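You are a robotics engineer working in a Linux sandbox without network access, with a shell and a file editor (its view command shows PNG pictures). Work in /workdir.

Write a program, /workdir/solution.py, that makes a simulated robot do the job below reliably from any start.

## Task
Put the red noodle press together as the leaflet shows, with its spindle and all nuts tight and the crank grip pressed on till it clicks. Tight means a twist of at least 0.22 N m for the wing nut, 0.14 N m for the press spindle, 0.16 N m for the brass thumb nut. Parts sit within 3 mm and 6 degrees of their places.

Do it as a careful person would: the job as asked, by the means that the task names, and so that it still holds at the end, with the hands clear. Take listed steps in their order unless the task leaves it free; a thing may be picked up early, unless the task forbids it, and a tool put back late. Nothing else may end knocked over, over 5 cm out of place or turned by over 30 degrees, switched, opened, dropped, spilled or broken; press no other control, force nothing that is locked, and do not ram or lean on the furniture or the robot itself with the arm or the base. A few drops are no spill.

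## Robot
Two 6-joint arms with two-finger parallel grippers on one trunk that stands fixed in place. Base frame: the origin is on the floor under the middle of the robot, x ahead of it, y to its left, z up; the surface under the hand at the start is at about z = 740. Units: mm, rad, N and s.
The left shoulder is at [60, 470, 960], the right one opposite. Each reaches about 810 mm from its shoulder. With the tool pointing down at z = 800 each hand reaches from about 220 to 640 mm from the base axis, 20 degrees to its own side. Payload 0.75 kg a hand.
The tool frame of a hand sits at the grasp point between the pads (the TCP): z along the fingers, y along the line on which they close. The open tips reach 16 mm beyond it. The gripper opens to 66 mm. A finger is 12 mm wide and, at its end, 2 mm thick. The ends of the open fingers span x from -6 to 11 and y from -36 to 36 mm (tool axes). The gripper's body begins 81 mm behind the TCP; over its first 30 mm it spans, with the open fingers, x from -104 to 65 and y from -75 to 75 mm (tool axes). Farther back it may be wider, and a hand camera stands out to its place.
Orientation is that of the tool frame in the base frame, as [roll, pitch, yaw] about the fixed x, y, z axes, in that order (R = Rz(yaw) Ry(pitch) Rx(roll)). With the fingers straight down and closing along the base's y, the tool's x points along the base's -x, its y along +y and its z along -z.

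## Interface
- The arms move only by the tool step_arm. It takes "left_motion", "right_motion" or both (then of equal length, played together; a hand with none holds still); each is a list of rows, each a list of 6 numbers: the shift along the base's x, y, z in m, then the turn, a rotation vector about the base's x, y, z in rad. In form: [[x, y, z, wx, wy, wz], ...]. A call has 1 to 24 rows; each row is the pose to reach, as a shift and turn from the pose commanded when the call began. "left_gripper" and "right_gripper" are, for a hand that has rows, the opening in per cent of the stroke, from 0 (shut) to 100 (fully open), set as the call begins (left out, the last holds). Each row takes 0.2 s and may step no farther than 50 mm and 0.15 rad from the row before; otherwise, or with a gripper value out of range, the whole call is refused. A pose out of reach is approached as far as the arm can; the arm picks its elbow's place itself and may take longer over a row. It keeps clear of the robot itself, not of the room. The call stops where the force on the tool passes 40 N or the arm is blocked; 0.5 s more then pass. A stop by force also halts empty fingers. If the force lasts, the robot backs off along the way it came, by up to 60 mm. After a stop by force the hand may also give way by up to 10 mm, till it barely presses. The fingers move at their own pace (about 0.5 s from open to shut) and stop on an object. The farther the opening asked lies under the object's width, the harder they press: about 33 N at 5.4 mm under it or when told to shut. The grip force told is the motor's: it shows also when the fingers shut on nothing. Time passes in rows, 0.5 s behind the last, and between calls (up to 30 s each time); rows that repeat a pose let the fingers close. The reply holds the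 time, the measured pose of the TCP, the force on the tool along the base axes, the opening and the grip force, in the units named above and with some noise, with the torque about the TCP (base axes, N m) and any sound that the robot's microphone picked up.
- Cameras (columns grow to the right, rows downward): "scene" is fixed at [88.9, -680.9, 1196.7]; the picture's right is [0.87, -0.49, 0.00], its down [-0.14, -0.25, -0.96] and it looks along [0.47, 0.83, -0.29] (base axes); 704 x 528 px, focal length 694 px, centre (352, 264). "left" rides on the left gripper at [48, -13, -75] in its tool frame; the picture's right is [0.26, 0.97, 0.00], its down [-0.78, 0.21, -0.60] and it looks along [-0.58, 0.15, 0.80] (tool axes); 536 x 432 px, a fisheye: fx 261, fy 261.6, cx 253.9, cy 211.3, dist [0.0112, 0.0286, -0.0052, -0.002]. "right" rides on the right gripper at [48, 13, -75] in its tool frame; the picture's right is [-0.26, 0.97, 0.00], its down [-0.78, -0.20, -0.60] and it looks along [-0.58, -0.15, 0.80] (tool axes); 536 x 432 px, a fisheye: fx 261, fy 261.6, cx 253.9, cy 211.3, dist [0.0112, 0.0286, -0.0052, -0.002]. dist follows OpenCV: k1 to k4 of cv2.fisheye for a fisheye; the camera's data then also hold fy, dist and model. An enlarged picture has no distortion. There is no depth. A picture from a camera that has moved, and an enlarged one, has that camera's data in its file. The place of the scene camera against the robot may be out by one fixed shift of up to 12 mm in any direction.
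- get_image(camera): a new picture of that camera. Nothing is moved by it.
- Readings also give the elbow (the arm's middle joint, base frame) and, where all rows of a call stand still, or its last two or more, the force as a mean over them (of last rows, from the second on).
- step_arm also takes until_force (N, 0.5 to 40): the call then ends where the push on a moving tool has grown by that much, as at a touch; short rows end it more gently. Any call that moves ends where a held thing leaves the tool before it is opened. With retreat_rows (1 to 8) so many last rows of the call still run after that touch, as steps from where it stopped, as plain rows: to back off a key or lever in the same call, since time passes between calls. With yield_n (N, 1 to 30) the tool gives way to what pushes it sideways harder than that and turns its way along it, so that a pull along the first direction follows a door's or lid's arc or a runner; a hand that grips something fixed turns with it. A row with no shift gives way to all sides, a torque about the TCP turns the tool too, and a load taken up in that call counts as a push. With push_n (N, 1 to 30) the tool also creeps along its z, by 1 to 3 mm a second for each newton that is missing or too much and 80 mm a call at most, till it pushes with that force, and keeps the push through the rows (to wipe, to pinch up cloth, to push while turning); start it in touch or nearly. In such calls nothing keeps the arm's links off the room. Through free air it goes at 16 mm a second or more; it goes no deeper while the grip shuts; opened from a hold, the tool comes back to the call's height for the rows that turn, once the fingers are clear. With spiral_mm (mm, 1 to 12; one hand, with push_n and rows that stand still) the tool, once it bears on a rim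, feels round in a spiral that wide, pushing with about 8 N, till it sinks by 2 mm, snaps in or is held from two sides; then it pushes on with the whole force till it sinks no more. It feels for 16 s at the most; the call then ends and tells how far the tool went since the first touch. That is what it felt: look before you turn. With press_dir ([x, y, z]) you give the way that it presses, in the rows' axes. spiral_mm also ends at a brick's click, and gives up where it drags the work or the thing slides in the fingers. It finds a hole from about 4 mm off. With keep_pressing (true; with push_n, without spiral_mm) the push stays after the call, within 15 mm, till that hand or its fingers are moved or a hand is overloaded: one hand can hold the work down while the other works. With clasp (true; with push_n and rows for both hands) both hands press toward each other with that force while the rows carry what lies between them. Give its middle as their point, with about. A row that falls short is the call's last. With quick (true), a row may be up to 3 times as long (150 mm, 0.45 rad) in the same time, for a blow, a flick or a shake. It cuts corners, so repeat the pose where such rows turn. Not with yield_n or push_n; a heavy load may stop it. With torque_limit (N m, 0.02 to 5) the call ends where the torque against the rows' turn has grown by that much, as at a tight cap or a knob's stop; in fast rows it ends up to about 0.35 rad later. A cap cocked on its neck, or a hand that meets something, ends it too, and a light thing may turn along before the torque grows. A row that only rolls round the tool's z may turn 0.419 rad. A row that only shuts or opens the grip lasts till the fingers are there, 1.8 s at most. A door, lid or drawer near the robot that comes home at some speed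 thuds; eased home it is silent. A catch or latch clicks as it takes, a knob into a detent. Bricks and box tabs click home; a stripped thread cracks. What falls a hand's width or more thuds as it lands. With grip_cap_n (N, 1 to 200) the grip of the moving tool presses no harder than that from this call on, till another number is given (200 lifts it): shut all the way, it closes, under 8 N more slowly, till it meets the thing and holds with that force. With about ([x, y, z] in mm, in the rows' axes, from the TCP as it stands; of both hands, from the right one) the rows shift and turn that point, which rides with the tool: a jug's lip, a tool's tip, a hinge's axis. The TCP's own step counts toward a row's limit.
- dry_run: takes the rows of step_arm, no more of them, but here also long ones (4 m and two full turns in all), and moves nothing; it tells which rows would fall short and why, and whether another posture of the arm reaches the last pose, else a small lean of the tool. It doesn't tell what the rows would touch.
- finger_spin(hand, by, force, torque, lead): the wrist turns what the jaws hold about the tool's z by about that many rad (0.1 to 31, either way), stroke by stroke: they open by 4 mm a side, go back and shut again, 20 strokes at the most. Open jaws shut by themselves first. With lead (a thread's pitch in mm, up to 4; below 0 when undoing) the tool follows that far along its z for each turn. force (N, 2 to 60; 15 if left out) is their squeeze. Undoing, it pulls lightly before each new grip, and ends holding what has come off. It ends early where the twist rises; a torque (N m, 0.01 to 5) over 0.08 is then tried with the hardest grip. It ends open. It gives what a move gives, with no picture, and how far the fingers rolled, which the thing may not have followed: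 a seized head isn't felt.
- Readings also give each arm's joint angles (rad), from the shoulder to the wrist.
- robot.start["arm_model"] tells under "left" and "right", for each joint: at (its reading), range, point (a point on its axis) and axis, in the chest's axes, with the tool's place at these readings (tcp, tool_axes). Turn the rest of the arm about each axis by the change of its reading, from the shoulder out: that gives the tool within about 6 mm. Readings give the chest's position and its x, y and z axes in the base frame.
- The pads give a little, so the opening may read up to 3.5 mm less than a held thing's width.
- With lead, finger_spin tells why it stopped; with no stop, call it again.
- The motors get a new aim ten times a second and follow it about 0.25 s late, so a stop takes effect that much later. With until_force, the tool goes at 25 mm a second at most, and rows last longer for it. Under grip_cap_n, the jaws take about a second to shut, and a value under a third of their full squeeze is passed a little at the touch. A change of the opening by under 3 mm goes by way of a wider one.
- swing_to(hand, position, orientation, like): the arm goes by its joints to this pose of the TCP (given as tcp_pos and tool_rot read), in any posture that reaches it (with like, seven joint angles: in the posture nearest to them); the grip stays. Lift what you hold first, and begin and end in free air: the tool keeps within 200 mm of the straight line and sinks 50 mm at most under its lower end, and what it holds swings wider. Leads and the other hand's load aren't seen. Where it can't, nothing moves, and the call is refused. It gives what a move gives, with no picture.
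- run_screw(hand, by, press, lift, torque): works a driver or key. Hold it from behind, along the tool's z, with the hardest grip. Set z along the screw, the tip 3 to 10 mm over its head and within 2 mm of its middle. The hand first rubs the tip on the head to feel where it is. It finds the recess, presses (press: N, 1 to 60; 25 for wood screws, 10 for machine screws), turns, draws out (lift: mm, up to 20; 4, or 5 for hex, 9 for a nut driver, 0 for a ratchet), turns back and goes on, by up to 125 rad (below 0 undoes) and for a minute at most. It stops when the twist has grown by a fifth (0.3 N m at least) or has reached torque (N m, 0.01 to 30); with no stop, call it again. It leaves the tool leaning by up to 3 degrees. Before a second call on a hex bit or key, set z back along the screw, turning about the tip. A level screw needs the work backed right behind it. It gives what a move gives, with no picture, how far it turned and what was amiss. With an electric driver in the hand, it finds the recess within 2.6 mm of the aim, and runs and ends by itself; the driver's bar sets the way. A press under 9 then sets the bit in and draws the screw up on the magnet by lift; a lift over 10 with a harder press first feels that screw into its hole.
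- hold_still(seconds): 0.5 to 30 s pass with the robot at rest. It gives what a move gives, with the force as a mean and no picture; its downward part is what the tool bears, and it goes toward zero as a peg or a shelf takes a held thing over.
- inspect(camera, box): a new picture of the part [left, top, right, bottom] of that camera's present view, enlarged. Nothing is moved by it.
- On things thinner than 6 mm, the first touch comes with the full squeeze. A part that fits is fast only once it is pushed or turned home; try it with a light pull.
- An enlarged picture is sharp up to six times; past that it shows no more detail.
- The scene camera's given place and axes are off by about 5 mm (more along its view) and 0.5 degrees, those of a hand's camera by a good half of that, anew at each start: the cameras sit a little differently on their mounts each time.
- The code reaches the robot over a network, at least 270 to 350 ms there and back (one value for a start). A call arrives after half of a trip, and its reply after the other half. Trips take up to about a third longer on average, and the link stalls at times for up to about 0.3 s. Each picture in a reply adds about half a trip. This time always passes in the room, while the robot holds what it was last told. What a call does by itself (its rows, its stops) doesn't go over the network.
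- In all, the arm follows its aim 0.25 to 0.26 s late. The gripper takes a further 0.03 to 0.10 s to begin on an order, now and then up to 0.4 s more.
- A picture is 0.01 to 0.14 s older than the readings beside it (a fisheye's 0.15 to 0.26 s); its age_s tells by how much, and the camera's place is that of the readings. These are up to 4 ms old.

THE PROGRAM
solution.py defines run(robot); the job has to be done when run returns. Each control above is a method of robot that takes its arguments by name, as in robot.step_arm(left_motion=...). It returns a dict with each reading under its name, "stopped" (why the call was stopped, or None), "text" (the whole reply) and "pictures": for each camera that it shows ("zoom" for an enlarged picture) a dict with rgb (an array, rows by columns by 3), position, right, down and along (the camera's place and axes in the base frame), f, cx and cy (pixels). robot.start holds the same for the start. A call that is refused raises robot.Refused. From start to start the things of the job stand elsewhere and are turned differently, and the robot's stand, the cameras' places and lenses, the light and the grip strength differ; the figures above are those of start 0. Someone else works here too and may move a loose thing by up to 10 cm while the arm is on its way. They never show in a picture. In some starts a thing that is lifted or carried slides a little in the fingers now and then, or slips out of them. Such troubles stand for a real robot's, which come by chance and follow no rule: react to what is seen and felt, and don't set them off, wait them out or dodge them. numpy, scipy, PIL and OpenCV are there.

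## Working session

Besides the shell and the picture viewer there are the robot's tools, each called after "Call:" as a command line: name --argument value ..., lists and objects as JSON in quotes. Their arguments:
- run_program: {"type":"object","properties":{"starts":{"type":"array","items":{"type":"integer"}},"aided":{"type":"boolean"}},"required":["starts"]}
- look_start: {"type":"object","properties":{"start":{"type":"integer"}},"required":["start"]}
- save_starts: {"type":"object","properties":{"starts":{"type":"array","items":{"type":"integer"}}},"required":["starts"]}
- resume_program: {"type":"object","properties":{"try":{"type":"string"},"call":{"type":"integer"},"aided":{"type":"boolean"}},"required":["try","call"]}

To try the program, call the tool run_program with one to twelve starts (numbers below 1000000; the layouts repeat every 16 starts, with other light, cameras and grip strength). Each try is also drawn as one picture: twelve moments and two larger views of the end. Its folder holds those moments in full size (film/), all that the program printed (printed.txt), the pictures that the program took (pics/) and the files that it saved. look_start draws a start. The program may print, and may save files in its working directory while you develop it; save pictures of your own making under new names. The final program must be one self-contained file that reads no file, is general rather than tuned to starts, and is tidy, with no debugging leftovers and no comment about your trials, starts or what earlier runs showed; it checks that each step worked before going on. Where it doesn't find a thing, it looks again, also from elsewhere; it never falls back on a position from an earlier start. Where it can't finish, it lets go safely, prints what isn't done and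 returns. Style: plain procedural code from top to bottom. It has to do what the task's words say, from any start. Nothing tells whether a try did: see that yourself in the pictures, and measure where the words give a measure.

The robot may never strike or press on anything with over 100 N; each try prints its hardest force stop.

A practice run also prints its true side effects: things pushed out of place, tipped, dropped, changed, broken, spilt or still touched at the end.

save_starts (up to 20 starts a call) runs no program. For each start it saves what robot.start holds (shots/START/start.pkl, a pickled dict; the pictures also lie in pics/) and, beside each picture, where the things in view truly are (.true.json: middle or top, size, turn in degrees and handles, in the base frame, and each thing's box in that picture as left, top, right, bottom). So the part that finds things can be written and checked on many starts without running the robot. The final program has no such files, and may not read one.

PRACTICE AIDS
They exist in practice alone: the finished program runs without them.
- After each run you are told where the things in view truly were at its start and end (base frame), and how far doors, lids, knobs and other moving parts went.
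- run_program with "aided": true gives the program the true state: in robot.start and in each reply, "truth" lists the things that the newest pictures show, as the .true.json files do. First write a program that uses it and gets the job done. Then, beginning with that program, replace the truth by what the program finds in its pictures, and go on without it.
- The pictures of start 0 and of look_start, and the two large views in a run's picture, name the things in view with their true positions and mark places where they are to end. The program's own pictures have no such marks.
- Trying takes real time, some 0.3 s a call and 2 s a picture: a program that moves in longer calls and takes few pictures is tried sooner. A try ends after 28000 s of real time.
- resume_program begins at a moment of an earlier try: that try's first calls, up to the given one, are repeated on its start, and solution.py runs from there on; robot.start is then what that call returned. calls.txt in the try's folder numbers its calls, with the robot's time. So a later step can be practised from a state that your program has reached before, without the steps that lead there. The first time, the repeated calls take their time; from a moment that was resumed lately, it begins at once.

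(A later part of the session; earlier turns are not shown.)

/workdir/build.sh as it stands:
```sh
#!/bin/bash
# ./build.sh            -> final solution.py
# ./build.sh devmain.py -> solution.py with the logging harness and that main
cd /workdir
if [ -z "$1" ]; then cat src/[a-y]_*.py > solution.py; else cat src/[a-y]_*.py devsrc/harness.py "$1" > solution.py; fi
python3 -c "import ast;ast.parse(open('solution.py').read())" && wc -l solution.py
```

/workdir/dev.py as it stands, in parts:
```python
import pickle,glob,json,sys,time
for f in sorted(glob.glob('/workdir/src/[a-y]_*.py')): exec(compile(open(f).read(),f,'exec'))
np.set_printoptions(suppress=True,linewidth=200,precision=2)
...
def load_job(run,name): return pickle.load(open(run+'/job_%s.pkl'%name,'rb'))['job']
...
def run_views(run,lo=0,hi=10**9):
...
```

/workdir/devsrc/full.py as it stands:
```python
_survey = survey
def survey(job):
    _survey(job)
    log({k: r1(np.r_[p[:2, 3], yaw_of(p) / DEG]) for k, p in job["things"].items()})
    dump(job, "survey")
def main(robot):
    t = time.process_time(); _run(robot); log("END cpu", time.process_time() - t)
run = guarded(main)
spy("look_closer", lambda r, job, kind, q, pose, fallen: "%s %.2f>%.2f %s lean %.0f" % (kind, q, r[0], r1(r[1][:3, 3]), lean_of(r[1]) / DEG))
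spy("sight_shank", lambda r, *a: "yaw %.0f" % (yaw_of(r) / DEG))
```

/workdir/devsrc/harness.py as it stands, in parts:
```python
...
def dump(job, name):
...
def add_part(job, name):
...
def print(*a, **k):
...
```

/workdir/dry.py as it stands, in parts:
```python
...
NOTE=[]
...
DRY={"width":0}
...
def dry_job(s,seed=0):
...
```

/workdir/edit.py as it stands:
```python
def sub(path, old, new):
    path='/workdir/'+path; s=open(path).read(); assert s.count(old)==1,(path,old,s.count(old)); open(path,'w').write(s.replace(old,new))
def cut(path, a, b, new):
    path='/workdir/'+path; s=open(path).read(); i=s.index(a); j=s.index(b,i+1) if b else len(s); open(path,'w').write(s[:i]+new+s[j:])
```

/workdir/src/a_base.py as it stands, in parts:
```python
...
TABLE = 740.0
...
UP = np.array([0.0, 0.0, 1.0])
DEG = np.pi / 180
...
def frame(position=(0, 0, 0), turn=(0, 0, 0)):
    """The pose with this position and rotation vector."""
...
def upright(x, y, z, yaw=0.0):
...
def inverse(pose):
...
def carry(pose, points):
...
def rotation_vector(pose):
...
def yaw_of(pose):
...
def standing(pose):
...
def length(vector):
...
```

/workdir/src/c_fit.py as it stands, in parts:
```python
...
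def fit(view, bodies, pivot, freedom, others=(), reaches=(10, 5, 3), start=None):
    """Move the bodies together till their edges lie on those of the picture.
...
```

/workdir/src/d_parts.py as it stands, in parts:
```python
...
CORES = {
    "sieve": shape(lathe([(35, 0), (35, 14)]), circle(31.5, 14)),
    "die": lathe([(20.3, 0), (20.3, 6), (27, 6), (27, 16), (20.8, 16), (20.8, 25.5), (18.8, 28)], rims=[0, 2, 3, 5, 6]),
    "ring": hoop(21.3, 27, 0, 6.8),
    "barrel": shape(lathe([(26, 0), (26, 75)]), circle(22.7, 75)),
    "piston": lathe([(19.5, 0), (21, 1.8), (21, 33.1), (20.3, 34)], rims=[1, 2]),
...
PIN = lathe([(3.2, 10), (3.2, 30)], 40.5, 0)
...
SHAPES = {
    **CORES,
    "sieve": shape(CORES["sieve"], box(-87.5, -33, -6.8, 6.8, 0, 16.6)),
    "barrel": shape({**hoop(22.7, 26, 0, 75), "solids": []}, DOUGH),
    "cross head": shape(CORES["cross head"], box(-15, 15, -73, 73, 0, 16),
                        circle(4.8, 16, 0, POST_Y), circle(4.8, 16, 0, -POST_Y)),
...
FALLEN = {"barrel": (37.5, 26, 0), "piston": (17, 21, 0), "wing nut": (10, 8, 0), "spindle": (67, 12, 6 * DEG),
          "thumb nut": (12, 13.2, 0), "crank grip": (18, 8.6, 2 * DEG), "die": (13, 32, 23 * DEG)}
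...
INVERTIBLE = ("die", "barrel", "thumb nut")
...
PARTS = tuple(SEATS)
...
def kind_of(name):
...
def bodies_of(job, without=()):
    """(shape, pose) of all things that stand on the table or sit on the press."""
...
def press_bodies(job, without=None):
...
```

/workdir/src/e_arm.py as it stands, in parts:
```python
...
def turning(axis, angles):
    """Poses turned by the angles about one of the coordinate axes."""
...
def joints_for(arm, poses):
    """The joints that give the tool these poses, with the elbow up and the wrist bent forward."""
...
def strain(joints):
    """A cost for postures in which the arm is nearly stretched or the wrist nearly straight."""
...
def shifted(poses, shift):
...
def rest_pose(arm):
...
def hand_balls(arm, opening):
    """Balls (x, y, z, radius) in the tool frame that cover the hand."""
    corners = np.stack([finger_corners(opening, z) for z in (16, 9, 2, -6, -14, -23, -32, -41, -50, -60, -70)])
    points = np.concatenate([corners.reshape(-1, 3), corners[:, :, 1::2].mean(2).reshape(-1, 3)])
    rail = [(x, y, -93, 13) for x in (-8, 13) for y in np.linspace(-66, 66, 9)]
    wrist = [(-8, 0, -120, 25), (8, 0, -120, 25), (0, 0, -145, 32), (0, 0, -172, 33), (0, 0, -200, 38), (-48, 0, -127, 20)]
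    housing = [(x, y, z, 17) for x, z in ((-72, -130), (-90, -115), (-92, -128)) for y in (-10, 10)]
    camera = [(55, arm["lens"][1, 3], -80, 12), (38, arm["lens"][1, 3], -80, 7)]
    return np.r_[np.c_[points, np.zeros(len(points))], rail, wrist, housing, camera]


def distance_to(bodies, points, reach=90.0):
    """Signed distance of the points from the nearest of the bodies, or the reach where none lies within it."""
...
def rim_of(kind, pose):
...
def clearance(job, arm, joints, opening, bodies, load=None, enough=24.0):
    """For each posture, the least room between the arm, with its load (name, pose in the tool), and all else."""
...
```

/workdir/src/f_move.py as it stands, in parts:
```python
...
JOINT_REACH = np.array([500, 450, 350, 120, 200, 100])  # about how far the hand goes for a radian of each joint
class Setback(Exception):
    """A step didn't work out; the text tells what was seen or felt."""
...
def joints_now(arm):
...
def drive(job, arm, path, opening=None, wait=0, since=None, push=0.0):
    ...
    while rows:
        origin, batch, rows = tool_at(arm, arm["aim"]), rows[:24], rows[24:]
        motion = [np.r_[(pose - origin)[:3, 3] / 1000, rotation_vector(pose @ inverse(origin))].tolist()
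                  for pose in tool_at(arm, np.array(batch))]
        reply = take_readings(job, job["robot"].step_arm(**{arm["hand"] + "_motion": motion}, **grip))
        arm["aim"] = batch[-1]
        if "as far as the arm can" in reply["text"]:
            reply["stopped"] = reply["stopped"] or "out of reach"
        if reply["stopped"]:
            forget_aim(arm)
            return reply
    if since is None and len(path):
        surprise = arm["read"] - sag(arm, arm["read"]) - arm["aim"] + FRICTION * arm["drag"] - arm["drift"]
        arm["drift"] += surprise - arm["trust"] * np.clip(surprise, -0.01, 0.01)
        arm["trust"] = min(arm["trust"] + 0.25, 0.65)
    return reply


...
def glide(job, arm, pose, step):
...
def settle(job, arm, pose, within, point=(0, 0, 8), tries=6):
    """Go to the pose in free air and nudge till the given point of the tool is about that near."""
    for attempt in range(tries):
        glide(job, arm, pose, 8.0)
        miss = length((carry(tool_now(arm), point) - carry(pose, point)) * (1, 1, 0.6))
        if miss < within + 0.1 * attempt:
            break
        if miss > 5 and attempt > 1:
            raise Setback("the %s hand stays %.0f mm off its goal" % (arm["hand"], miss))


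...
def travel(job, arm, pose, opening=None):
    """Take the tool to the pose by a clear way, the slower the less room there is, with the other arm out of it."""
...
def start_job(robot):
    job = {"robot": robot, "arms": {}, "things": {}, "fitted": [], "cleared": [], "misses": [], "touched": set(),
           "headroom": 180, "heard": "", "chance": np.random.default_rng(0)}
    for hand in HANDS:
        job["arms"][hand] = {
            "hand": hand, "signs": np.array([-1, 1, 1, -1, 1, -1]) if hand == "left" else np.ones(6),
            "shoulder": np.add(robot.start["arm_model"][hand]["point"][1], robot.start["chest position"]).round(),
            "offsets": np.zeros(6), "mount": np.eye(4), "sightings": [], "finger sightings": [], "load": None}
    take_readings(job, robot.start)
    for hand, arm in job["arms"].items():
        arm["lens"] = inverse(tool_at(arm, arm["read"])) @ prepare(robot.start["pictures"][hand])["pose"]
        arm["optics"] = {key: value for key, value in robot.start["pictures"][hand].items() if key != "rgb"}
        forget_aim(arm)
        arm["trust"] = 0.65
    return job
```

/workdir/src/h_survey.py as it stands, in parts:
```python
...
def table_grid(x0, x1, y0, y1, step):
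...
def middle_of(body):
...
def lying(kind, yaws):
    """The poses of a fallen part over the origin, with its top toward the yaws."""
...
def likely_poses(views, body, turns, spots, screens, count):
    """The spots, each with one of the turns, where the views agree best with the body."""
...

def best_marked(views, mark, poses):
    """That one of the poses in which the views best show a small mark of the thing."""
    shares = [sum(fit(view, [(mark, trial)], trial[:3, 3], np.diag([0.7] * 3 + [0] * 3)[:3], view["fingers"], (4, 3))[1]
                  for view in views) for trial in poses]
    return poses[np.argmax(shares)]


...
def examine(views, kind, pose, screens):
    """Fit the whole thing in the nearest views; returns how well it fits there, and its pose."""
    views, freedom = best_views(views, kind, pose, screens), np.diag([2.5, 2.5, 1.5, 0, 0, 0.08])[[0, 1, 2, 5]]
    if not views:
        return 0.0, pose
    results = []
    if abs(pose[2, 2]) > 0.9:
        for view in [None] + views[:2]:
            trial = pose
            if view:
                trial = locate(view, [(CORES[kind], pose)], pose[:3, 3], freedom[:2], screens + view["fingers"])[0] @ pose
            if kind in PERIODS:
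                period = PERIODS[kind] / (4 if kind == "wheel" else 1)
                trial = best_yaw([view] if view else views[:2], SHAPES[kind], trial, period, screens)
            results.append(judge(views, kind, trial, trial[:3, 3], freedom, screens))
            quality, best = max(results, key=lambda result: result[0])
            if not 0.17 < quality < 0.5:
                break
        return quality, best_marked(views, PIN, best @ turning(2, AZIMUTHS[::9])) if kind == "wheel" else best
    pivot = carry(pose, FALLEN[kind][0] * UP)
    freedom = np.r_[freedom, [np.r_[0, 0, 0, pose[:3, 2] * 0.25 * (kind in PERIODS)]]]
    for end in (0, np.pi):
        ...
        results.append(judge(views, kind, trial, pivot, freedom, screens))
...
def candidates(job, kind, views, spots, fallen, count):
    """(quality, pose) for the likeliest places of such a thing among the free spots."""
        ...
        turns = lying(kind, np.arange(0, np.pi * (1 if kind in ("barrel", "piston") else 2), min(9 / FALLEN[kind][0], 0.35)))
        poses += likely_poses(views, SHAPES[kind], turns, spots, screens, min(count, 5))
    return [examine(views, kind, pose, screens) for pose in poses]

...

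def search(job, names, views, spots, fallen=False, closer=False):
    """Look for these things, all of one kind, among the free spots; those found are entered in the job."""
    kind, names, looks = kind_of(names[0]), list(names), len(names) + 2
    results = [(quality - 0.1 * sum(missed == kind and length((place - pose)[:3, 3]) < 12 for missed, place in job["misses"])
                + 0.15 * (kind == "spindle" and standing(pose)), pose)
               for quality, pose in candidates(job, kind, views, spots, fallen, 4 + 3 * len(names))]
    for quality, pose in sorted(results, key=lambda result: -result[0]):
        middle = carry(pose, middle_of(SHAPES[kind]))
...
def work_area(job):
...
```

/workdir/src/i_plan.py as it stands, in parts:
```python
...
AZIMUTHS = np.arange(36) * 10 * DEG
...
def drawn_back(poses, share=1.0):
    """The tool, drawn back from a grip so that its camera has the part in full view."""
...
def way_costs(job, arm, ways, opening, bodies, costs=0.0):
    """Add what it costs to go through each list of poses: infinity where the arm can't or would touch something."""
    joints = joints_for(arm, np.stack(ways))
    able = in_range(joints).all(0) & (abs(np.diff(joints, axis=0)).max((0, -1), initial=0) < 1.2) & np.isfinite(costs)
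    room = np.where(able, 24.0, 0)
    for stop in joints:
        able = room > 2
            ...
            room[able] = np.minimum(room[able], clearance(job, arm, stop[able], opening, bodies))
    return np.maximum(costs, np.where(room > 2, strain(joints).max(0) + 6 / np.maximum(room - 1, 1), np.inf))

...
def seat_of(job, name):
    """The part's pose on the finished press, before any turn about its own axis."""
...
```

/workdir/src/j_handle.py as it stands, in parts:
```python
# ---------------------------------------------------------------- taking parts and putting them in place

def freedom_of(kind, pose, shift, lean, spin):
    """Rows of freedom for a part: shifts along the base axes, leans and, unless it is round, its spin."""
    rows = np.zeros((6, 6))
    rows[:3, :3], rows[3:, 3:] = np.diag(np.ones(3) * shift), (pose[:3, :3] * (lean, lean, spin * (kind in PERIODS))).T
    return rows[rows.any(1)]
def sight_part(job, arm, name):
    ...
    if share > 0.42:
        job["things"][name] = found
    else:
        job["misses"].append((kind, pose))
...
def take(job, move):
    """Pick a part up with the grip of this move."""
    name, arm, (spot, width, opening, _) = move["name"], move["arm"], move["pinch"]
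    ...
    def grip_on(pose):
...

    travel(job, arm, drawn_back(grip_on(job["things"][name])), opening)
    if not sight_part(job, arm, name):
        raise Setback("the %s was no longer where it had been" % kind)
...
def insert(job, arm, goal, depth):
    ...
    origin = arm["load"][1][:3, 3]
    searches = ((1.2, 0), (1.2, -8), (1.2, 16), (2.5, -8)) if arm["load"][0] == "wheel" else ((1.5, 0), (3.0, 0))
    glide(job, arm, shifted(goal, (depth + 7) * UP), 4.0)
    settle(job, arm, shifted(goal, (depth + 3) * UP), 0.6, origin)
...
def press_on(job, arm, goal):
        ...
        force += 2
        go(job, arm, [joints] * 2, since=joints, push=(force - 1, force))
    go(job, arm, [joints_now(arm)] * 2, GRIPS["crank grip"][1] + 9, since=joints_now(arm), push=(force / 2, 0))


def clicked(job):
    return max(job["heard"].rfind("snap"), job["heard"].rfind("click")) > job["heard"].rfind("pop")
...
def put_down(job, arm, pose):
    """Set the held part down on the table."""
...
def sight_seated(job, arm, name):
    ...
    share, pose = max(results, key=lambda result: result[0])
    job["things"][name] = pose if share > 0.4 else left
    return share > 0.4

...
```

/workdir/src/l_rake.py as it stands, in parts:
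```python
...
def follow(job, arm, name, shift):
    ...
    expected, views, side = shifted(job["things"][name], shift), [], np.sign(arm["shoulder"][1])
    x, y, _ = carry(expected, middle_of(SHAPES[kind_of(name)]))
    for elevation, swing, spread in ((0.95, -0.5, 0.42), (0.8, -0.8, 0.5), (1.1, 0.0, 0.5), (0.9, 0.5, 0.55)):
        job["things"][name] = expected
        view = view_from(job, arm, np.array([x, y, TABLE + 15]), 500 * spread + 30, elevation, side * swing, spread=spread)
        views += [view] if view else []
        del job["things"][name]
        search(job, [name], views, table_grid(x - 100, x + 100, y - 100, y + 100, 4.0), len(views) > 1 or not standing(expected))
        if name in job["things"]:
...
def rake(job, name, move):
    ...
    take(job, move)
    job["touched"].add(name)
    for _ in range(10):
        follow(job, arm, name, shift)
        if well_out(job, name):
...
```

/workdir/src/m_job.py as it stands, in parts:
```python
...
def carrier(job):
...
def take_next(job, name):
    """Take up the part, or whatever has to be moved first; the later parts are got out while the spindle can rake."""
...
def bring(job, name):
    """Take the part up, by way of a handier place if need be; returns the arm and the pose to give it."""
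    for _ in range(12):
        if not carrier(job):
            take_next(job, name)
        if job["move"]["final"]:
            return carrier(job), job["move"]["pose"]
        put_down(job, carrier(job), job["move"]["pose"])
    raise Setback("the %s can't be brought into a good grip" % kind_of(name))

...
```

```bash
cd /workdir; python3 - <<'EOF'
from edit import *
# finger faces
sub('src/e_arm.py','''    rail = [(x, y, -93, 13)''','''    thick = corners[4:].reshape(-1, 4, 3)
    flesh = [np.c_[np.einsum("c,ncx->nx", (a, a, 0.5 - a, 0.5 - a), thick), np.ptp(thick[..., 1], axis=1) / 2] for a in (0.14, 0.36)]
    rail = [(x, y, -93, 13)''')
sub('src/e_arm.py','np.zeros(len(points))], rail, wrist','np.zeros(len(points))], flesh[0], flesh[1], rail, wrist')
# snags
sub('src/f_move.py','''    if reply["stopped"]:
        raise Setback("the %s hand was stopped''','''    if reply["stopped"]:
        arm["snags"] += [joints_now(arm)] * ("left the tool" not in reply["stopped"])
        raise Setback("the %s hand was stopped''')
sub('src/f_move.py','''        if miss > 5 and attempt > 1:
''','''        if miss > 5 and attempt > 1:
            arm["snags"].append(joints_now(arm))
''')
sub('src/f_move.py','"finger sightings": [], "load": None}','"finger sightings": [], "snags": [], "load": None}')
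sub('src/i_plan.py','''    """Add what it costs to go through each list of poses: infinity where the arm can't or would touch something."""
''','''    """Add what it costs to go through each list of poses: infinity where the arm can't or would touch something.

    Postures near those in which the arm has been held up cost more.
    """
''')
sub('src/i_plan.py','''    return np.maximum(costs, np.where(room > 2, strain(joints).max(0) + 6 / np.maximum(room - 1, 1), np.inf))''',
'''    effort = strain(joints) + sum(4 * np.exp(-(length((joints - snag) * JOINT_REACH) / 60) ** 2) for snag in arm["snags"])
    return np.maximum(costs, np.where(room > 2, effort.max(0) + 6 / np.maximum(room - 1, 1), np.inf))''')
# pin
sub('src/h_survey.py','''def best_marked(views, mark, poses):
    """That one of the poses in which the views best show a small mark of the thing."""
    shares = [sum(fit(view, [(mark, trial)], trial[:3, 3], np.diag([0.7] * 3 + [0] * 3)[:3], view["fingers"], (4, 3))[1]
                  for view in views) for trial in poses]
    return poses[np.argmax(shares)]
''','''def best_marked(views, mark, poses, lead=0.0):
    """That one of the poses in which the views best show a small mark of the thing; the first may have a lead."""
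    shares = [sum(fit(view, [(mark, trial)], trial[:3, 3], np.diag([0.7] * 3 + [0] * 3)[:3], view["fingers"], (4, 3))[1]
                  for view in views) for trial in poses]
    return poses[np.argmax([shares[0] + lead] + shares[1:])]


def with_pin(views, kind, pose, lead=0.0):
    """A wheel's pose, turned by quarters to where the views show its pin; other poses stay as they are."""
    if kind != "wheel":
        return pose
    screened = [{**view, "fingers": view["fingers"] + [(CORES[kind], pose)]} for view in views]
    return best_marked(screened, PIN, pose @ turning(2, AZIMUTHS[::9]), lead)
''')
sub('src/h_survey.py','''return quality, best_marked(views, PIN, best @ turning(2, AZIMUTHS[::9])) if kind == "wheel" else best''','''return quality, with_pin(views, kind, best)''')
sub('src/j_handle.py','''        job["things"][name] = found
    else:''','''        job["things"][name] = with_pin([view], kind, found, 0.08)
    else:''')
sub('src/j_handle.py','''    job["things"][name] = pose if share > 0.4 else left
''','''    job["things"][name] = inverse(motion) @ with_pin([view], kind, motion @ pose, 0.18) if share > 0.4 else left
''')
sub('src/j_handle.py','''    """Pick a part up with the grip of this move."""''','''    """Pick a part up with the grip of this move, unless a close look shows that the grip doesn't suit."""''')
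sub('src/j_handle.py','''    travel(job, arm, drawn_back(grip_on(job["things"][name])), opening)
''','''    planned = grip_on(job["things"][name])
    travel(job, arm, drawn_back(planned), opening)
''')
sub('src/j_handle.py','''    job["touched"].add(name)
    glide(job, arm, drawn_back(goal, 0.3), 8.0)''','''    room = clearance(job, arm, joints_for(arm, goal), opening, bodies_of(job, [name]))
    if room < -0.5 or length(rotation_vector(goal @ inverse(planned))) > 1:
        return
    job["touched"].add(name)
    glide(job, arm, drawn_back(goal, 0.3), 8.0)''')
sub('src/m_job.py','''    for _ in range(12):
        if not carrier(job):
            take_next(job, name)
        if job["move"]["final"]:
            return carrier(job), job["move"]["pose"]
        put_down(job, carrier(job), job["move"]["pose"])
''','''    for _ in range(24):
        if not carrier(job):
            take_next(job, name)
        elif job["move"]["final"]:
            return carrier(job), job["move"]["pose"]
        else:
            put_down(job, carrier(job), job["move"]["pose"])
''')
sub('src/l_rake.py','''    job["touched"].add(name)
    for _ in range(10):
        follow''','''    job["touched"].add(name)
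    for _ in range(10 if arm["load"] else 0):
        follow''')
sub('src/j_handle.py','''push=(force - 1, force))
''','''push=(force - 1, force))
    if not clicked(job):
        glide(job, arm, shifted(goal, 28 * UP), 5.0)
        raise Setback("the crank grip doesn't click on")
''')
sub('src/j_handle.py','''    searches = ((1.2, 0), (1.2, -8), (1.2, 16), (2.5, -8)) if arm["load"][0] == "wheel" else ((1.5, 0), (3.0, 0))
''','''    searches = SEARCHES.get(arm["load"][0], ((1.5, 0), (3.0, 0)))
''')
sub('src/j_handle.py','''# ---------------------------------------------------------------- taking parts and putting them in place
''','''# ---------------------------------------------------------------- taking parts and putting them in place

# How some parts feel for their seats: the radius of each circling, and the turn (degrees) before it.
SEARCHES = {"wheel": ((1.2, 0), (1.2, -8), (1.2, 16), (2.5, -8)), "cross head": ((1.5, 0), (3.0, 0), (4.5, 0))}

''')
EOF
grep -n "def load_job" -A8 dev.py | cut -c1-240; grep -n "def true_job" -A8 dev.py | cut -c1-200
cat > /tmp/w.py <<'EOF'
exec(open('/workdir/dev.py').read())
run='runs/030_start136'
job=load_job(run,'wingnut1'); T=job['things']; T.pop('wing nut 2'); T.pop('spindle')
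V=run_views(run,500,576); print(list(V))
known=frame((613.6,214.3,747.9),np.array([67.0,64.3,42.4])*DEG); print(known[:3,:3].round(2))
for cs in ([505],[505,507],[569],[569,571],[569,571,573]):
    views=[V[c] for c in cs]
    t=time.time(); res=candidates(job,'wing nut',views,table_grid(520,700,110,310,4.0),True,7)
    print(cs,'guess %.2f'%examine(views,'wing nut',known,press_bodies(job))[0],[(round(float(q),2),p[:3,3].round().tolist()) for q,p in sorted(res,key=lambda r:-r[0])[:3]],round(time.time()-t,1))
EOF
python3 - < /tmp/w.py
```

```text
25:def load_job(run,name): return pickle.load(open(run+'/job_%s.pkl'%name,'rb'))['job']
26-def truth_of(start):
27-    T={}
28-    for f in glob.glob('/workdir/shots/%d/pics/*.true.json'%(start%16)):
29-        for t in json.load(open(f))['things']: T[(t['name'],tuple(t['centre']))]=t
30-    out={}
31-    for t in T.values():
32-        k=[k for k in ('sieve','noodle die','ring','barrel','piston','cross head','wing nut','spindle','wheel','thumb nut','crank grip','tub') if k in t['name']]
33-        if not k: continue
36:def true_job(start):
37-    job=load_job('/workdir/runs/008_start17','cal'); tr=truth_of(start); T=job['things']={}
38-    for arm in job['arms'].values(): arm['offsets']=np.zeros(6)
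39-    sp=tr['spindle'][0]['centre']; T['stand']=upright(sp[0]+60.5,sp[1]+195.2,TABLE); T['block']=upright(sp[0],sp[1],TABLE)
40-    for k,l in tr.items():
41-        for i,t in enumerate(l):
42-            if k=='tub': continue
43-            yaw=(t['yaw']+(90 if k in('sieve','cross head') else 0))*DEG
44-            T[k+(' %d'%(i+1) if k=='wing nut' else '')]=upright(*t['centre'][:2],TABLE+4*(k=='spindle'),yaw)@frame((26.5*(k=='sieve'),0,0))
[505, 507, 509, 515, 518, 532, 534, 536, 538, 540, 542, 545, 547, 549, 552, 554, 556, 559, 569, 571, 573, 575]
[[ 0.31  0.09  0.95]
 [ 0.91  0.27 -0.33]
 [-0.29  0.96 -0.  ]]
[505] guess 0.62 [(0.28, [639.0, 219.0, 748.0]), (0.24, [622.0, 212.0, 740.0])] 2.5
[505, 507] guess 0.61 [(0.31, [639.0, 218.0, 748.0]), (0.28, [627.0, 226.0, 740.0])] 4.9
[569] guess 0.61 [(0.28, [640.0, 217.0, 748.0]), (0.27, [621.0, 215.0, 740.0])] 2.3
[569, 571] guess 0.61 [(0.36, [620.0, 215.0, 740.0]), (0.3, [639.0, 218.0, 748.0])] 4.2
[569, 571, 573] guess 0.60 [(0.34, [620.0, 215.0, 740.0]), (0.27, [620.0, 229.0, 748.0]), (0.14, [556.0, 268.0, 748.0])] 5.7
```

```bash
cd /workdir; python3 - <<'EOF'
from edit import *
sub('src/h_survey.py','''        poses += likely_poses(views, SHAPES[kind], turns, spots, screens, min(count, 5))
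''','''        rolls = turning(2, np.array((0, 0.28, -0.28) if kind == "wing nut" else (0,)))
        poses += likely_poses(views, SHAPES[kind], np.concatenate(turns @ rolls[:, None]), spots, screens, min(count, 5))
''')
sub('src/h_survey.py','''def search(job, names, views, spots, fallen=False, closer=False):
    """Look for these things, all of one kind, among the free spots; those found are entered in the job."""
    kind, names, looks = kind_of(names[0]), list(names), len(names) + 2
    results = [(quality - 0.1 * sum(missed == kind and length((place - pose)[:3, 3]) < 12 for missed, place in job["misses"])
                + 0.15 * (kind == "spindle" and standing(pose)), pose)
               for quality, pose in candidates(job, kind, views, spots, fallen, 4 + 3 * len(names))]
''','''def search(job, names, views, spots, fallen=False, closer=False, guesses=()):
    """Look for these things, all of one kind, among the free spots and guessed poses; enter those found in the job."""
    kind, names, looks = kind_of(names[0]), list(names), len(names) + 2
    results = candidates(job, kind, views, spots, fallen, 4 + 3 * len(names))
    results += [examine(views, kind, pose, press_bodies(job)) for pose in guesses]
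    results = [(quality - 0.1 * sum(missed == kind and length((place - pose)[:3, 3]) < 12 for missed, place in job["misses"])
                + 0.15 * (kind == "spindle" and standing(pose)), pose) for quality, pose in results]
''')
sub('src/l_rake.py','''    x, y, _ = carry(expected, middle_of(SHAPES[kind_of(name)]))
''','''    middle, guesses = carry(expected, middle_of(SHAPES[kind_of(name)])), [job["things"][name], expected]
    spots = work_area(job)[length((work_area(job) - middle)[:, :2]) < 110]
''')
sub('src/l_rake.py','''np.array([x, y, TABLE + 15]), 500''','''np.r_[middle[:2], TABLE + 15], 500''')
sub('src/l_rake.py','''search(job, [name], views, table_grid(x - 100, x + 100, y - 100, y + 100, 4.0), len(views) > 1 or not standing(expected))''',
'''search(job, [name], views, spots, len(views) > 1 or not standing(expected), guesses=guesses)''')
sub('dev.py',"def load_job(run,name): return pickle.load(open(run+'/job_%s.pkl'%name,'rb'))['job']","""def load_job(run,name):
    job=pickle.load(open(run+'/job_%s.pkl'%name,'rb'))['job']
    for arm in job['arms'].values(): arm.setdefault('snags',[])
    return job""")
EOF
python3 - < /tmp/w.py; grep -n "search\b\|\"search\"\|'search'\|best_marked\|def follow\|follow" devsrc/*.py | cut -c1-200 | head
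```

```text
[505, 507, 509, 515, 518, 532, 534, 536, 538, 540, 542, 545, 547, 549, 552, 554, 556, 559, 569, 571, 573, 575]
[[ 0.31  0.09  0.95]
 [ 0.91  0.27 -0.33]
 [-0.29  0.96 -0.  ]]
[505] guess 0.62 [(0.61, [613.0, 214.0, 748.0]), (0.24, [622.0, 212.0, 740.0])] 2.9
[505, 507] guess 0.61 [(0.61, [613.0, 214.0, 748.0]), (0.28, [627.0, 226.0, 740.0]), (0.16, [660.0, 286.0, 748.0])] 7.9
[569] guess 0.61 [(0.28, [640.0, 217.0, 748.0]), (0.27, [621.0, 215.0, 740.0])] 4.2
[569, 571] guess 0.61 [(0.4, [614.0, 221.0, 748.0]), (0.36, [620.0, 215.0, 740.0]), (0.18, [524.0, 271.0, 748.0])] 9.5
[569, 571, 573] guess 0.60 [(0.6, [613.0, 213.0, 748.0]), (0.34, [620.0, 215.0, 740.0]), (0.18, [524.0, 271.0, 748.0])] 11.9
devsrc/harness.py:89:spy("follow", lambda r, job, arm, name, shift: "%s shift %s now %s handy %s" % (name, r1(shift), pose6(job["things"][name]), handy(job, name)))
```

```bash
cd /workdir; cat dry.py | cut -c1-260; ./build.sh devsrc/full.py; python3 - < lint.py
```

```text
exec(open('/workdir/dev.py').read())
NOTE=[]
def drive(job, arm, path, opening=None, wait=0, since=None, push=0.0, **o):
    path, job["last arm"] = np.reshape(path, (-1, 6)), arm
    if len(path):
        if not in_range(path).all(): NOTE.append('RANGE(%s)'%sys._getframe(2).f_code.co_name)
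        if path[:,2].min()<0.62: NOTE.append('ELB')
        arm["read"] = path[-1] - arm["offsets"]
    if opening is not None: arm["opening"] = opening or DRY["width"]
    return {"stopped": None}
DRY={"width":0}
def photograph(*a,**k): return {}
def sight_part(job, arm, name): return True
def holding(*a): return True
def sight_load(*a): pass
def aim_load(job, arm, seat): return seat @ inverse(arm["load"][1])
def lower(job, arm, goal, start, end): drive(job, arm, joints_for(arm, shifted(goal, max(end,0) * UP))); return 0
def press_on(job, arm, goal): job["heard"]="snap"
def sight_seated(job, arm, name):
    p=seat_of(job,name); job["things"][name]=upright(*p[:3,3],yaw_of(job["things"][name]) if name!="spindle" else rng.uniform(0,6)); return True
def screw_down(job, arm, name):
    kind=kind_of(name); R=stroke_ranges(job,name); NOTE.append('/'.join('%s%.0f'%(h[0],r[2]/DEG) for h,r in R.items()))
    for h,r in R.items():
        DRY["width"]=GRIPS[kind][1]; change_hands(job,arm,job["arms"][h],kind,turning_grip(kind,job["things"][name][:3,3],r[1],r[0])); arm=job["arms"][h]
    draw_back(job, arm)
_take=take
def take(job, move):
    name=move["name"]; DRY["width"]=move["pinch"][1]; p=job["things"][name]@move["grip"]; z=p[:3,2]
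    NOTE.append('[%.1f]'%table_costs(job,move['arm'],name,job['things'][name],move['pinch'],ANY_TILTS).min()+(name[:2]+'@')*(name!=DRY['name'])+'%s%.0f/%.0f%s:%.1f'%(move['arm']['hand'][0],np.arctan2(z[1],z[0])/DEG,np.arccos(-z[2])/DEG,'f'*int(p[2,0]>0.05),mov
def follow(job, arm, name, shift):
    job["things"][name] = shifted(job["things"][name], shift); side=np.sign(arm["shoulder"][1]); spot=job["things"][name][:3,3]
    pose=viewpoint(job, arm, spot * (1, 1, 0) + TABLE * UP, 240, 0.95, -0.5*side)
    NOTE.append('%s(%.0f,%.0f)%s'%(name[:2],spot[0],spot[1],'NOVIEW'*(pose is None)))
    if pose is not None: travel(job,arm,pose)
def dry_job(s,seed=0):
    global rng
    rng=np.random.default_rng(seed*100+s); job=true_job(s); job.update(fitted=[],cleared=[],misses=[],touched=set(),heard="",chance=np.random.default_rng(0))
    if seed:
        shift=np.r_[rng.normal(0,4,2),0]
        for k in job["things"]: job["things"][k]=shifted(job["things"][k],shift+(k not in("spindle","block"))*np.r_[rng.normal(0,1,2),0])
    for arm in job["arms"].values():
        arm["offsets"]=rng.normal(0,1,6)*(.02,.02,.02,.05,.03,.03)*(seed>0); arm["read"]=joints_for(arm,rest_pose(arm))-arm["offsets"]; arm["opening"]=66; job["last arm"]=arm
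    return job
if __name__=="__main__" and len(sys.argv)>1:
  for arg in sys.argv[1:]:
    s,seed=(list(map(int,arg.split('.')))+[0])[:2]; job=dry_job(s,seed); t=time.time(); txt=''
    for name in PARTS:
        NOTE.clear(); DRY["name"]=name; t1=time.time()
        try: add_part(job,name)
        except Setback as e:
            NOTE.append('FAIL '+str(e)[:18]); job['things'][name]=seat_of(job,name)
            for arm in job["arms"].values(): arm["load"]=None; arm["read"]=joints_for(arm,rest_pose(arm))-arm["offsets"]
        job['fitted']+=[name]*(name not in job['fitted']); line=' |'+name[:2]+name[-1]+' '+' '.join(dict.fromkeys(NOTE))
        import os
        if os.environ.get('ALL') or 'FAIL' in line or 'RANGE' in line or '@' in line or '(' in line or 'wh' in line[:5] or time.time()-t1>20: txt+=line+('(%.0fs)'%(time.time()-t1))*(time.time()-t1>20)
    print(arg,'%.0fs'%(time.time()-t),txt,flush=True)
2492 solution.py
unused ['restore', 'show_truth', 'go_on']
longest line 278
```

```bash
cd /workdir; (python3 dry.py 0 2 4 6 8 10 12 14 > /tmp/dryA.txt 2>&1 &) ; (python3 dry.py 3 5 7 9 11 13 15 1 > /tmp/dryB.txt 2>&1 &) ; cat src/a_base.py; head -c 900 runs/030_start132/calls.txt; ls runs/030_start132 | head -20; cat build.sh
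```

```text
"""Assemble the noodle press with two soft arms, guided by their hand cameras.

Lengths are in mm, angles in rad, poses are 4 x 4 matrices.
"""
import cv2
import numpy as np
from scipy.optimize import least_squares
from scipy.sparse.csgraph import dijkstra
from scipy.spatial import ConvexHull
from scipy.spatial.transform import Rotation

TABLE = 740.0
HANDS = ("left", "right")
UP = np.array([0.0, 0.0, 1.0])
DEG = np.pi / 180


# ---------------------------------------------------------------- poses

def frame(position=(0, 0, 0), turn=(0, 0, 0)):
    """The pose with this position and rotation vector."""
    pose = np.eye(4)
    pose[:3, :3] = cv2.Rodrigues(np.array(turn, float))[0]
    pose[:3, 3] = position
    return pose


def upright(x, y, z, yaw=0.0):
    return frame((x, y, z), (0, 0, yaw))


def inverse(pose):
    back = np.eye(4)
    back[:3, :3] = pose[:3, :3].T
    back[:3, 3] = -pose[:3, :3].T @ pose[:3, 3]
    return back


def carry(pose, points):
    return np.asarray(points, float) @ pose[:3, :3].T + pose[:3, 3]


def rotation_vector(pose):
    return Rotation.from_matrix(pose[:3, :3]).as_rotvec()


def yaw_of(pose):
    return np.arctan2(pose[1, 0] - pose[0, 1], pose[0, 0] + pose[1, 1])


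def lean_of(pose):
    return np.arccos(np.clip(pose[2, 2], -1, 1))


def standing(pose):
    return lean_of(pose) < 25 * DEG


def wrap(angle, period=2 * np.pi):
    return (angle + period / 2) % period - period / 2


def about(pivot, shift=(0, 0, 0), turn=(0, 0, 0)):
    """The motion that turns about the pivot and then shifts."""
    motion = frame(turn=turn)
    motion[:3, 3] = np.asarray(pivot) + shift - motion[:3, :3] @ pivot
    return motion


def length(vector):
    return np.linalg.norm(vector, axis=-1)


1 6.6 s step_arm
2 9.3 s step_arm
3 9.7 s inspect
4 10.2 s inspect
5 13.8 s step_arm
6 14.1 s inspect
7 18.5 s step_arm
8 18.9 s inspect
9 22.6 s step_arm
10 22.9 s inspect
11 25.4 s step_arm
12 25.8 s inspect
13 27.9 s step_arm
14 28.2 s inspect
15 31.7 s step_arm
16 35.3 s step_arm
17 35.7 s inspect
18 36.3 s inspect
19 40.6 s step_arm
20 41.0 s inspect
21 45.7 s step_arm
22 46.1 s inspect
23 50.1 s step_arm
24 50.4 s inspect
25 52.9 s step_arm
26 53.2 s inspect
27 55.4 s step_arm
28 55.8 s inspect
29 88.2 s step_arm
30 88.6 s inspect
31 91.3 s step_arm
32 91.7 s inspect
33 95.4 s step_arm
34 95.7 s inspect
35 105.2 s step_arm
36 109.8 s step_arm
37 110.1 s inspect
38 112.6 s step_arm
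39 114.2 s step_arm
40 115.3 s step_arm
41 116.3 s step_arm
42 117.4 s step_arm
43 118.5 s step_arm
44 119.8 s step_arm
45 121.5 s step_arm
46 125.8 s step_arm
47 126.2 s inspect
48 128.2 s step_arm
49 12calls.txt
film
film.png
fits
job_sieve.pkl
job_survey.pkl
log.txt
pics
printed.txt
solution.py
trace.pkl
#!/bin/bash
# ./build.sh            -> final solution.py
# ./build.sh devmain.py -> solution.py with the logging harness and that main
cd /workdir
if [ -z "$1" ]; then cat src/[a-y]_*.py > solution.py; else cat src/[a-y]_*.py devsrc/harness.py "$1" > solution.py; fi
python3 -c "import ast;ast.parse(open('solution.py').read())" && wc -l solution.py
```

```bash
cd /workdir; cat tq.py | cut -c1-220; for p in thumb_nut spindle; do echo $p; python3 tq.py $p 030_start128 030_start130 030_start133 030_start135 030_start138 030_start139 030_start140 030_start141 030_start143 2>&1 | awk '{n=length($0); print substr($0,1,14) " ... " substr($0,n-110)}'; done
```

```text
"tq.py run kind : per stroke Mz, and torque about the screw axis"
import pickle,sys,re,numpy as np
def strokes(run,kind):
    R={c:(k,r) for c,n,k,r in pickle.load(open('/workdir/runs/%s/trace.pkl'%run,'rb'))['readings']}
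    out=[]; name=None; z=None
    for l in open('/workdir/runs/%s/log.txt'%run):
        m=re.search(r'TAKE (\D+?) ?\d? cost.*True',l)
        if m: name=m.group(1).strip()
        m=re.search(r'sight_on_thread \[.*, (\S+)\] yaw (\S+)',l)
        if m: z=float(m.group(1)); yaw=float(m.group(2))
        m=re.search(r'turn (\d+) F',l)
        if m and name==kind:
            c=int(l.split()[0]); k,r=R[c]; h='left' if 'left_motion' in k else 'right'
            from scipy.spatial.transform import Rotation as Ro
            M=Ro.from_euler('xyz',r[h+'_tool_rot']).as_matrix(); lever=M@np.array([2.6,0,9.0])/1000
            F=np.array(r[h+'_force']); Mz=r[h+'_moment'][2]
            out.append((c,h[0],int(m.group(1)),z,Mz,Mz-np.cross(lever,F)[2],r[h+'_gripper_width'],r[h+'_grip_force']))
    return out
if __name__=='__main__':
  for run in sys.argv[2:]:
    S=strokes(run,sys.argv[1].replace('_',' '))
    if S: print(run,len(S),S[-1][1:3],'grip',S[-1][7],'idle %.2f+-%.2f / %.2f+-%.2f'%(np.mean([s[4] for s in S[1:9]]),np.std([s[4] for s in S[1:9]]),np.mean([s[5] for s in S[1:9]]),np.std([s[5] for s in S[1:9]])),' '.joi
thumb_nut
030_start128 7 ... 8:0.30/0.32/26.7 0.8:0.31/0.33/27.0 0.8:0.26/0.29/27.3 0.8:0.13/0.17/26.5 0.8:0.31/0.34/25.4 0.8:0.44/0.49/25.4
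030_start130 7 ... 8:0.03/0.03/25.1 0.8:0.08/0.10/25.1 0.8:0.17/0.20/25.1 0.8:0.28/0.32/25.0 0.8:0.41/0.45/25.0 0.8:0.75/0.81/25.4
030_start133 8 ... 0/0.46/27.1 -0.2:0.42/0.47/26.7 -0.2:0.33/0.37/27.1 -0.2:0.12/0.15/26.7 -0.2:0.10/0.13/25.2 -0.2:0.50/0.51/25.6
030_start135 8 ... 1:0.15/0.18/25.2 1.1:0.13/0.14/25.2 1.1:0.18/0.18/25.2 1.1:0.30/0.32/25.2 1.1:0.40/0.43/25.0 1.1:0.66/0.69/25.4
030_start138 1 ... 1:0.35/0.36/26.6 0.1:0.30/0.31/25.5 0.1:0.03/0.04/25.2 0.1:0.32/0.34/25.5 0.1:0.40/0.43/26.6 0.1:0.22/0.26/25.9
030_start139 9 ... 2:0.09/0.10/25.2 0.2:0.08/0.09/25.2 0.2:0.23/0.25/25.2 0.2:0.35/0.38/25.2 0.2:0.36/0.40/25.2 0.2:0.54/0.59/26.0
030_start140 4 ... 5:0.07/0.11/25.1 1.0:0.10/0.13/25.3 1.0:0.16/0.19/25.3 1.0:0.26/0.28/25.2 1.0:0.34/0.36/25.1 1.0:0.48/0.49/25.1
030_start141 8 ... 5:0.15/0.19/26.2 0.5:0.14/0.18/25.2 0.5:0.26/0.29/25.2 0.5:0.31/0.33/25.2 0.5:0.33/0.33/25.2 0.5:0.60/0.62/25.8
030_start143 8 ... 8:0.09/0.14/25.0 0.8:0.12/0.17/25.0 0.0:0.16/0.21/25.0 0.0:0.22/0.27/25.0 0.0:0.38/0.42/25.0 0.0:0.63/0.67/25.4
spindle
030_start128 1 ... 0.10/0.15/27.0 2.9:0.13/0.18/27.0 1.6:0.06/0.12/27.3 0.4:0.38/0.44/27.3 -0.3:0.34/0.39/27.3 -0.3:0.32/0.37/27.3
030_start130 1 ... 0.11/0.16/27.0 3.8:0.06/0.12/26.9 1.7:0.05/0.11/27.0 0.5:0.53/0.59/27.1 -0.3:0.42/0.49/27.0 -0.2:0.38/0.44/27.1
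030_start133 1 ... .02/0.08/27.1 2.3:0.07/0.13/27.1 1.1:0.07/0.13/27.1 -0.2:0.38/0.44/27.3 -1.0:0.38/0.44/27.3 -0.5:0.39/0.45/27.3
030_start135 1 ... 0.12/0.18/26.9 3.3:0.09/0.15/26.9 2.3:0.10/0.17/27.1 1.5:0.41/0.46/26.9 -0.1:0.47/0.52/26.9 -0.1:0.49/0.55/26.9
030_start138 1 ... 0.08/0.14/27.4 3.6:0.11/0.17/27.4 2.4:0.06/0.13/27.4 1.0:0.28/0.34/27.4 -0.4:0.33/0.39/27.4 -0.6:0.30/0.36/27.4
030_start139 1 ... 06/0.10/27.0 0.9:0.08/0.13/27.0 -0.4:0.20/0.25/27.0 -1.0:0.24/0.30/27.0 -1.0:0.29/0.35/27.0 -0.9:0.28/0.34/27.0
030_start140 1 ... 4:0.05/0.11/26.9 4.6:0.10/0.15/27.1 3.3:0.10/0.14/26.9 1.7:0.34/0.39/27.1 0.3:0.44/0.49/27.2 0.2:0.41/0.46/27.1
030_start141 1 ... 0.13/0.19/26.9 3.2:0.10/0.18/26.9 1.6:0.13/0.19/27.2 0.3:0.34/0.40/27.2 -0.3:0.34/0.40/27.2 -0.3:0.37/0.43/27.2
030_start143 1 ... 0.04/0.09/26.9 3.9:0.07/0.12/26.9 2.3:0.06/0.11/26.9 0.7:0.31/0.36/26.9 -0.7:0.30/0.35/26.9 -0.8:0.34/0.38/26.9
```

```bash
cd /workdir; for i in $(seq 50); do pgrep -f dry.py >/dev/null || break; sleep 10; done; cat /tmp/dryA.txt /tmp/dryB.txt | awk '{f=""; if ($0 ~ /FAIL/) f="FAIL!"; print f, substr($0,1,330)}'
```

```text
 0 48s  |rig [0.6]sp@r-40/63:7.8 ri(622,34) ri(626,-14) ri(630,-62) [1.2]r21/42:6.0 [0.8]l10/42:2.0(29s) |spe [2.0]wh@r32/20:4.2 [0.9]l-40/48:1.2 l115/r50 |whl [2.0]l-120/35:2.6
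 2 49s  |wi2 [0.9]sp@l-30/63:11.4 wi(642,40) wi(630,14) wi(632,-15) [0.6]sp@r-40/63:5.3 wi(603,-18) [1.2]r51/42:3.8 l85/r85(29s) |spe [2.1]wh@r-8/20:4.2 [0.7]th@l-50/20:1.5 [0.9]l-40/48:1.2 l115/r50 |whl [2.0]l-140/35:2.6
 4 46s  |sie [0.6]r107/42:1.9 RANGE(slide_in) RANGE(let_go) |wi2 [0.9]r86/0:6.3 [0.7]r-50/55:3.2 l40/r80(29s) |spe [2.0]wh@r27/20:4.3 [0.6]r110/63:2.4 l70/r50 |whl [2.0]l-110/55:2.8
 6 52s  |spe [2.0]wh@r23/28:4.3 [0.6]r-40/63:8.9 cr(605,19) cr(621,12) cr(637,-12) cr(640,-41) [1.4]cr@r43/48:2.8 [0.9]l-40/48:1.2 l115/r50(28s) |whl [2.0]l20/35:2.6
 8 50s  |sie [0.8]ri@l-44/0:3.0 [0.6]l99/10:1.4 |wi1 [0.6]sp@l-0/63:8.8 wi(596,165) wi(593,194) wi(591,223) [1.3]l-99/42:2.9 l140(28s) |spe [2.4]wh@r38/35:4.8 [0.6]l-20/35:1.0 l140 |whl [2.0]l20/35:2.6
 10 49s  |rig [0.7]ba@l-25/10:8.0 [0.9]sp@l-30/63:5.0 ri(631,79) ri(627,127) [1.2]l-68/42:2.5(23s) |spe [2.2]wh@r38/35:4.6 [0.9]l-40/48:1.2 l115/r50 |whl [2.0]l-110/35:2.6
 12 35s  |spe [2.0]wh@l-26/20:4.3 [0.6]l-90/35:1.0 l140 |whl [2.0]l-160/35:2.6
 14 37s  |spe [2.0]wh@r34/20:4.2 [0.6]r130/55:1.7 l100/r65 |whl [2.0]l50/42:2.6
 3 50s  |pin [0.6]sp@r130/63:20.0 pi(621,18) pi(619,43) [1.1]l-69/48:2.5 |wi1 [0.6]sp@r130/63:5.5 wi(633,-71) wi(649,-78) wi(651,-107) [1.1]r20/35:5.1 RANGE(travel) ELB l100/r75 |spe [2.0]wh@r21/10:4.2 [0.6]r130/55:1.4 l65/r95 |whl [2.0]r120/42:2.6
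 5 45s  |sie [0.7]wi@l-10/10:3.0 [0.6]l74/10:1.4 |spe [2.3]wh@r40/35:4.7 [0.9]l-30/63:7.6 th(633,78) ELB th(613,106) th(593,135) th(608,166) [0.7]th@l-57/28:1.7 [0.9]l-40/48:1.2 l115/r50(27s) |whl [2.0]l-0/35:2.6 |crp [0.9]r-22/55:3.1 RANGE(travel) ELB
 7 51s  |spe [2.0]wh@r38/20:4.2 [0.9]l-30/63:11.9 th(611,68) th(591,96) th(588,131) th(603,162) [0.7]th@l-69/28:1.7 [0.9]l-40/48:1.2 l115/r50(27s) |whl [2.0]l-120/35:2.6
 9 51s  |rig [0.7]ba@l-17/10:7.6 [0.6]sp@l-0/63:4.6 ri(602,195) ri(622,239) [0.9]l-78/42:2.2(33s) |whl [2.2]l-9/35:3.6
 11 38s  |spe [2.0]wh@r38/20:4.2 [0.6]r-40/63:6.4 th(620,5) th(640,-23) th(643,-58) [1.2]th@r30/42:2.4 [0.9]l-40/48:1.2 l115/r50 |whl [2.0]l-130/35:2.6
 13 26s  |spe [2.0]wh@r42/28:4.3 [0.7]cr@l-15/0:1.4 [0.9]l-40/48:1.2 l115/r50 |whl [2.0]l-110/35:2.6
 15 175s  |wi2 [0.6]sp@r110/63:7.0 wi(560,-47) wi(543,-23) wi(534,-19) wi(518,5) wi(501,29) wi(475,41) [1.5]l-36/35:3.3 l130/r15 ELB(111s) |spe [0.6]r110/63:8.1 wh(583,44) wh(559,27) [0.6]l-20/35:1.0 l140(50s) |whl [2.5]l-3/35:3.0
 1 21s  |spe [2.0]wh@r28/10:4.1 [0.9]cr@l-26/28:2.0 [0.6]r130/55:1.4 l65/r95 |whl [2.0]r110/42:2.6
```

```bash
cd /workdir; mkdir -p /tmp/mc && rm -f /tmp/mc/*; cp -r src /tmp/mc/src; sed "s#/workdir/src#/tmp/mc/src#" dev.py > /tmp/mc/dev.py; sed "s#/workdir/dev.py#/tmp/mc/dev.py#; s/if __name__==\"__main__\" and len(sys.argv)>1:/if False:/" dry.py > /tmp/mc/dry.py; cat > mc.py <<'EOF'
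"mc.py layout.seed ... : geometry-only job in which every part is moved or dropped once"
exec(open('/tmp/mc/dry.py').read())
import copy
_take2=take; _put=put_down
def disturb(job,name):
    kind,pose=kind_of(name),job['things'][name]; others=bodies_of(job,[name]); st=job['things']['stand']
    for _ in range(300):
        yaw=rng.uniform(0,6.28); mid=carry(pose,middle_of(SHAPES[kind]))*(1,1,0)+TABLE*UP
        if DRY['mode']=='moved':
            a=rng.uniform(0,6.28); new=shifted(pose,rng.uniform(40,100)*np.array([np.cos(a),np.sin(a),0])); gap=8; tag='moved'
        else:
            way=(st[:3,3]-mid); way/=length(way); spot=mid+rng.uniform(0,60)*way+np.r_[rng.normal(0,30,2),0]; u=rng.uniform(); gap=1
            if kind in FALLEN and kind!='die' and u<0.6: new=shifted(lying(kind,np.array(yaw)),spot); tag='lying'
            elif kind in INVERTIBLE and u>0.75: new=shifted(turning(2,yaw)@frame(2*middle_of(SHAPES[kind]),(np.pi,0,0)),spot); tag='inverted'
            else: new=shifted(turning(2,yaw_of(pose)+rng.normal(0,0.4)),spot); tag='upright'
        rim=rim_of(kind,new); rel=carry(inverse(st),rim)
        if distance_to(others,np.r_[rim,rim*(1,1,0)+(TABLE+66)*UP]).min()>gap and rel[:,0].min()>-285 and rel[:,0].max()<170 and rel[:,1].max()<270 and rel[:,1].min()>-290:
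            job['things'][name]=new; return tag
    return 'same'
def take(job,move):
    name=move['name']
    if name not in DRY['done'] and name!='spindle':
        DRY['done'].add(name); DRY['mode']=rng.choice(['moved','dropped']); tag=disturb(job,name); job['touched'].add(name)
        rel=(inverse(job['things']['stand'])@job['things'][name])[:2,3]
        NOTE.append('<%s %s %.0f,%.0f>'%(name,tag,*rel)); DRY['state']=copy.deepcopy(job); raise Setback('DISTURBED')
    return _take2(job,move)
def put_down(job,arm,pose):
    name=arm['load'][0]; _put(job,arm,pose)
    if name=='die' and not standing(pose): job['things'][name]=upright(*pose[:2,3],TABLE)
for arg in sys.argv[1:]:
    s,seed=map(int,arg.split('.')); job=dry_job(s,seed); DRY['done']=set()
    for name in PARTS:
        NOTE.clear(); DRY["name"]=name; t1=time.time(); fails=0
        while True:
            try: add_part(job,name); break
            except Setback as e:
                if 'DISTURBED' in str(e): continue
                fails+=1; NOTE.append('FAIL '+str(e)[:30])
                pickle.dump((DRY.get('state'),job),open('/tmp/mc/%s_%s.pkl'%(arg,name.replace(' ','')),'wb'))
                job['things'][name]=seat_of(job,name)
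                if 'spindle' not in job['things']: job['things']['spindle']=shifted(job['things']['block'],4*UP)
                for arm in job["arms"].values():
                    if arm['load'] and arm['load'][0] not in job['things']: job['things'][arm['load'][0]]=job['move']['pose']
                    arm["load"]=None; arm["read"]=joints_for(arm,rest_pose(arm))-arm["offsets"]
                break
        job['fitted']+=[name]*(name not in job['fitted'])
        print(arg,name,'%.0fs'%(time.time()-t1),' '.join(dict.fromkeys(NOTE)),flush=True)
EOF
(nice -n 19 python3 mc.py 0.1 2.1 4.1 6.1 8.1 10.1 12.1 14.1 0.2 2.2 4.2 6.2 8.2 10.2 12.2 14.2 > /tmp/mcA.txt 2>&1 &); (nice -n 19 python3 mc.py 1.1 3.1 5.1 7.1 9.1 11.1 13.1 15.1 1.2 3.2 5.2 7.2 9.2 11.2 13.2 15.2 > /tmp/mcB.txt 2>&1 &); sleep 45; cat /tmp/mcA.txt /tmp/mcB.txt | cut -c1-200
```

```text
0.1 sieve 1s <sieve upright -149,-58> [0.6]l-34/10:1.3
0.1 die 2s <die upright -155,84> [0.9]l64/48:2.1
0.1 ring 26s [0.8]sp@l-30/63:7.0 ri(620,35) ELB ri(632,61) ri(628,108) ri(623,156) <ring upright 120,60> [0.9]l-68/42:2.1
1.1 sieve 6s <sieve moved -132,-11> [1.1]r-93/10f:4.8 [0.6]r0/20:1.2
1.1 die 3s <die moved -41,160> [0.9]l35/55:2.3
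1.1 ring 3s <ring moved -204,134> [0.8]r114/42:2.0
1.1 barrel 2s <barrel moved 15,132> [0.7]l-13/63:2.1
1.1 piston 3s <piston upright 83,74> [3.8]l-79/42:6.6
1.1 cross head 2s <cross head moved -160,179> [0.6]l-179/48:2.5 ELB
1.1 wing nut 1 13s <wing nut 1 lying -193,-156> [0.7]r-159/0:4.5 [0.7]l-100/42:2.2 [0.7]r150/48:3.1 l100/r80
1.1 wing nut 2 3s <wing nut 2 moved -153,25> [0.7]r121/35:2.3 l25/r125
```

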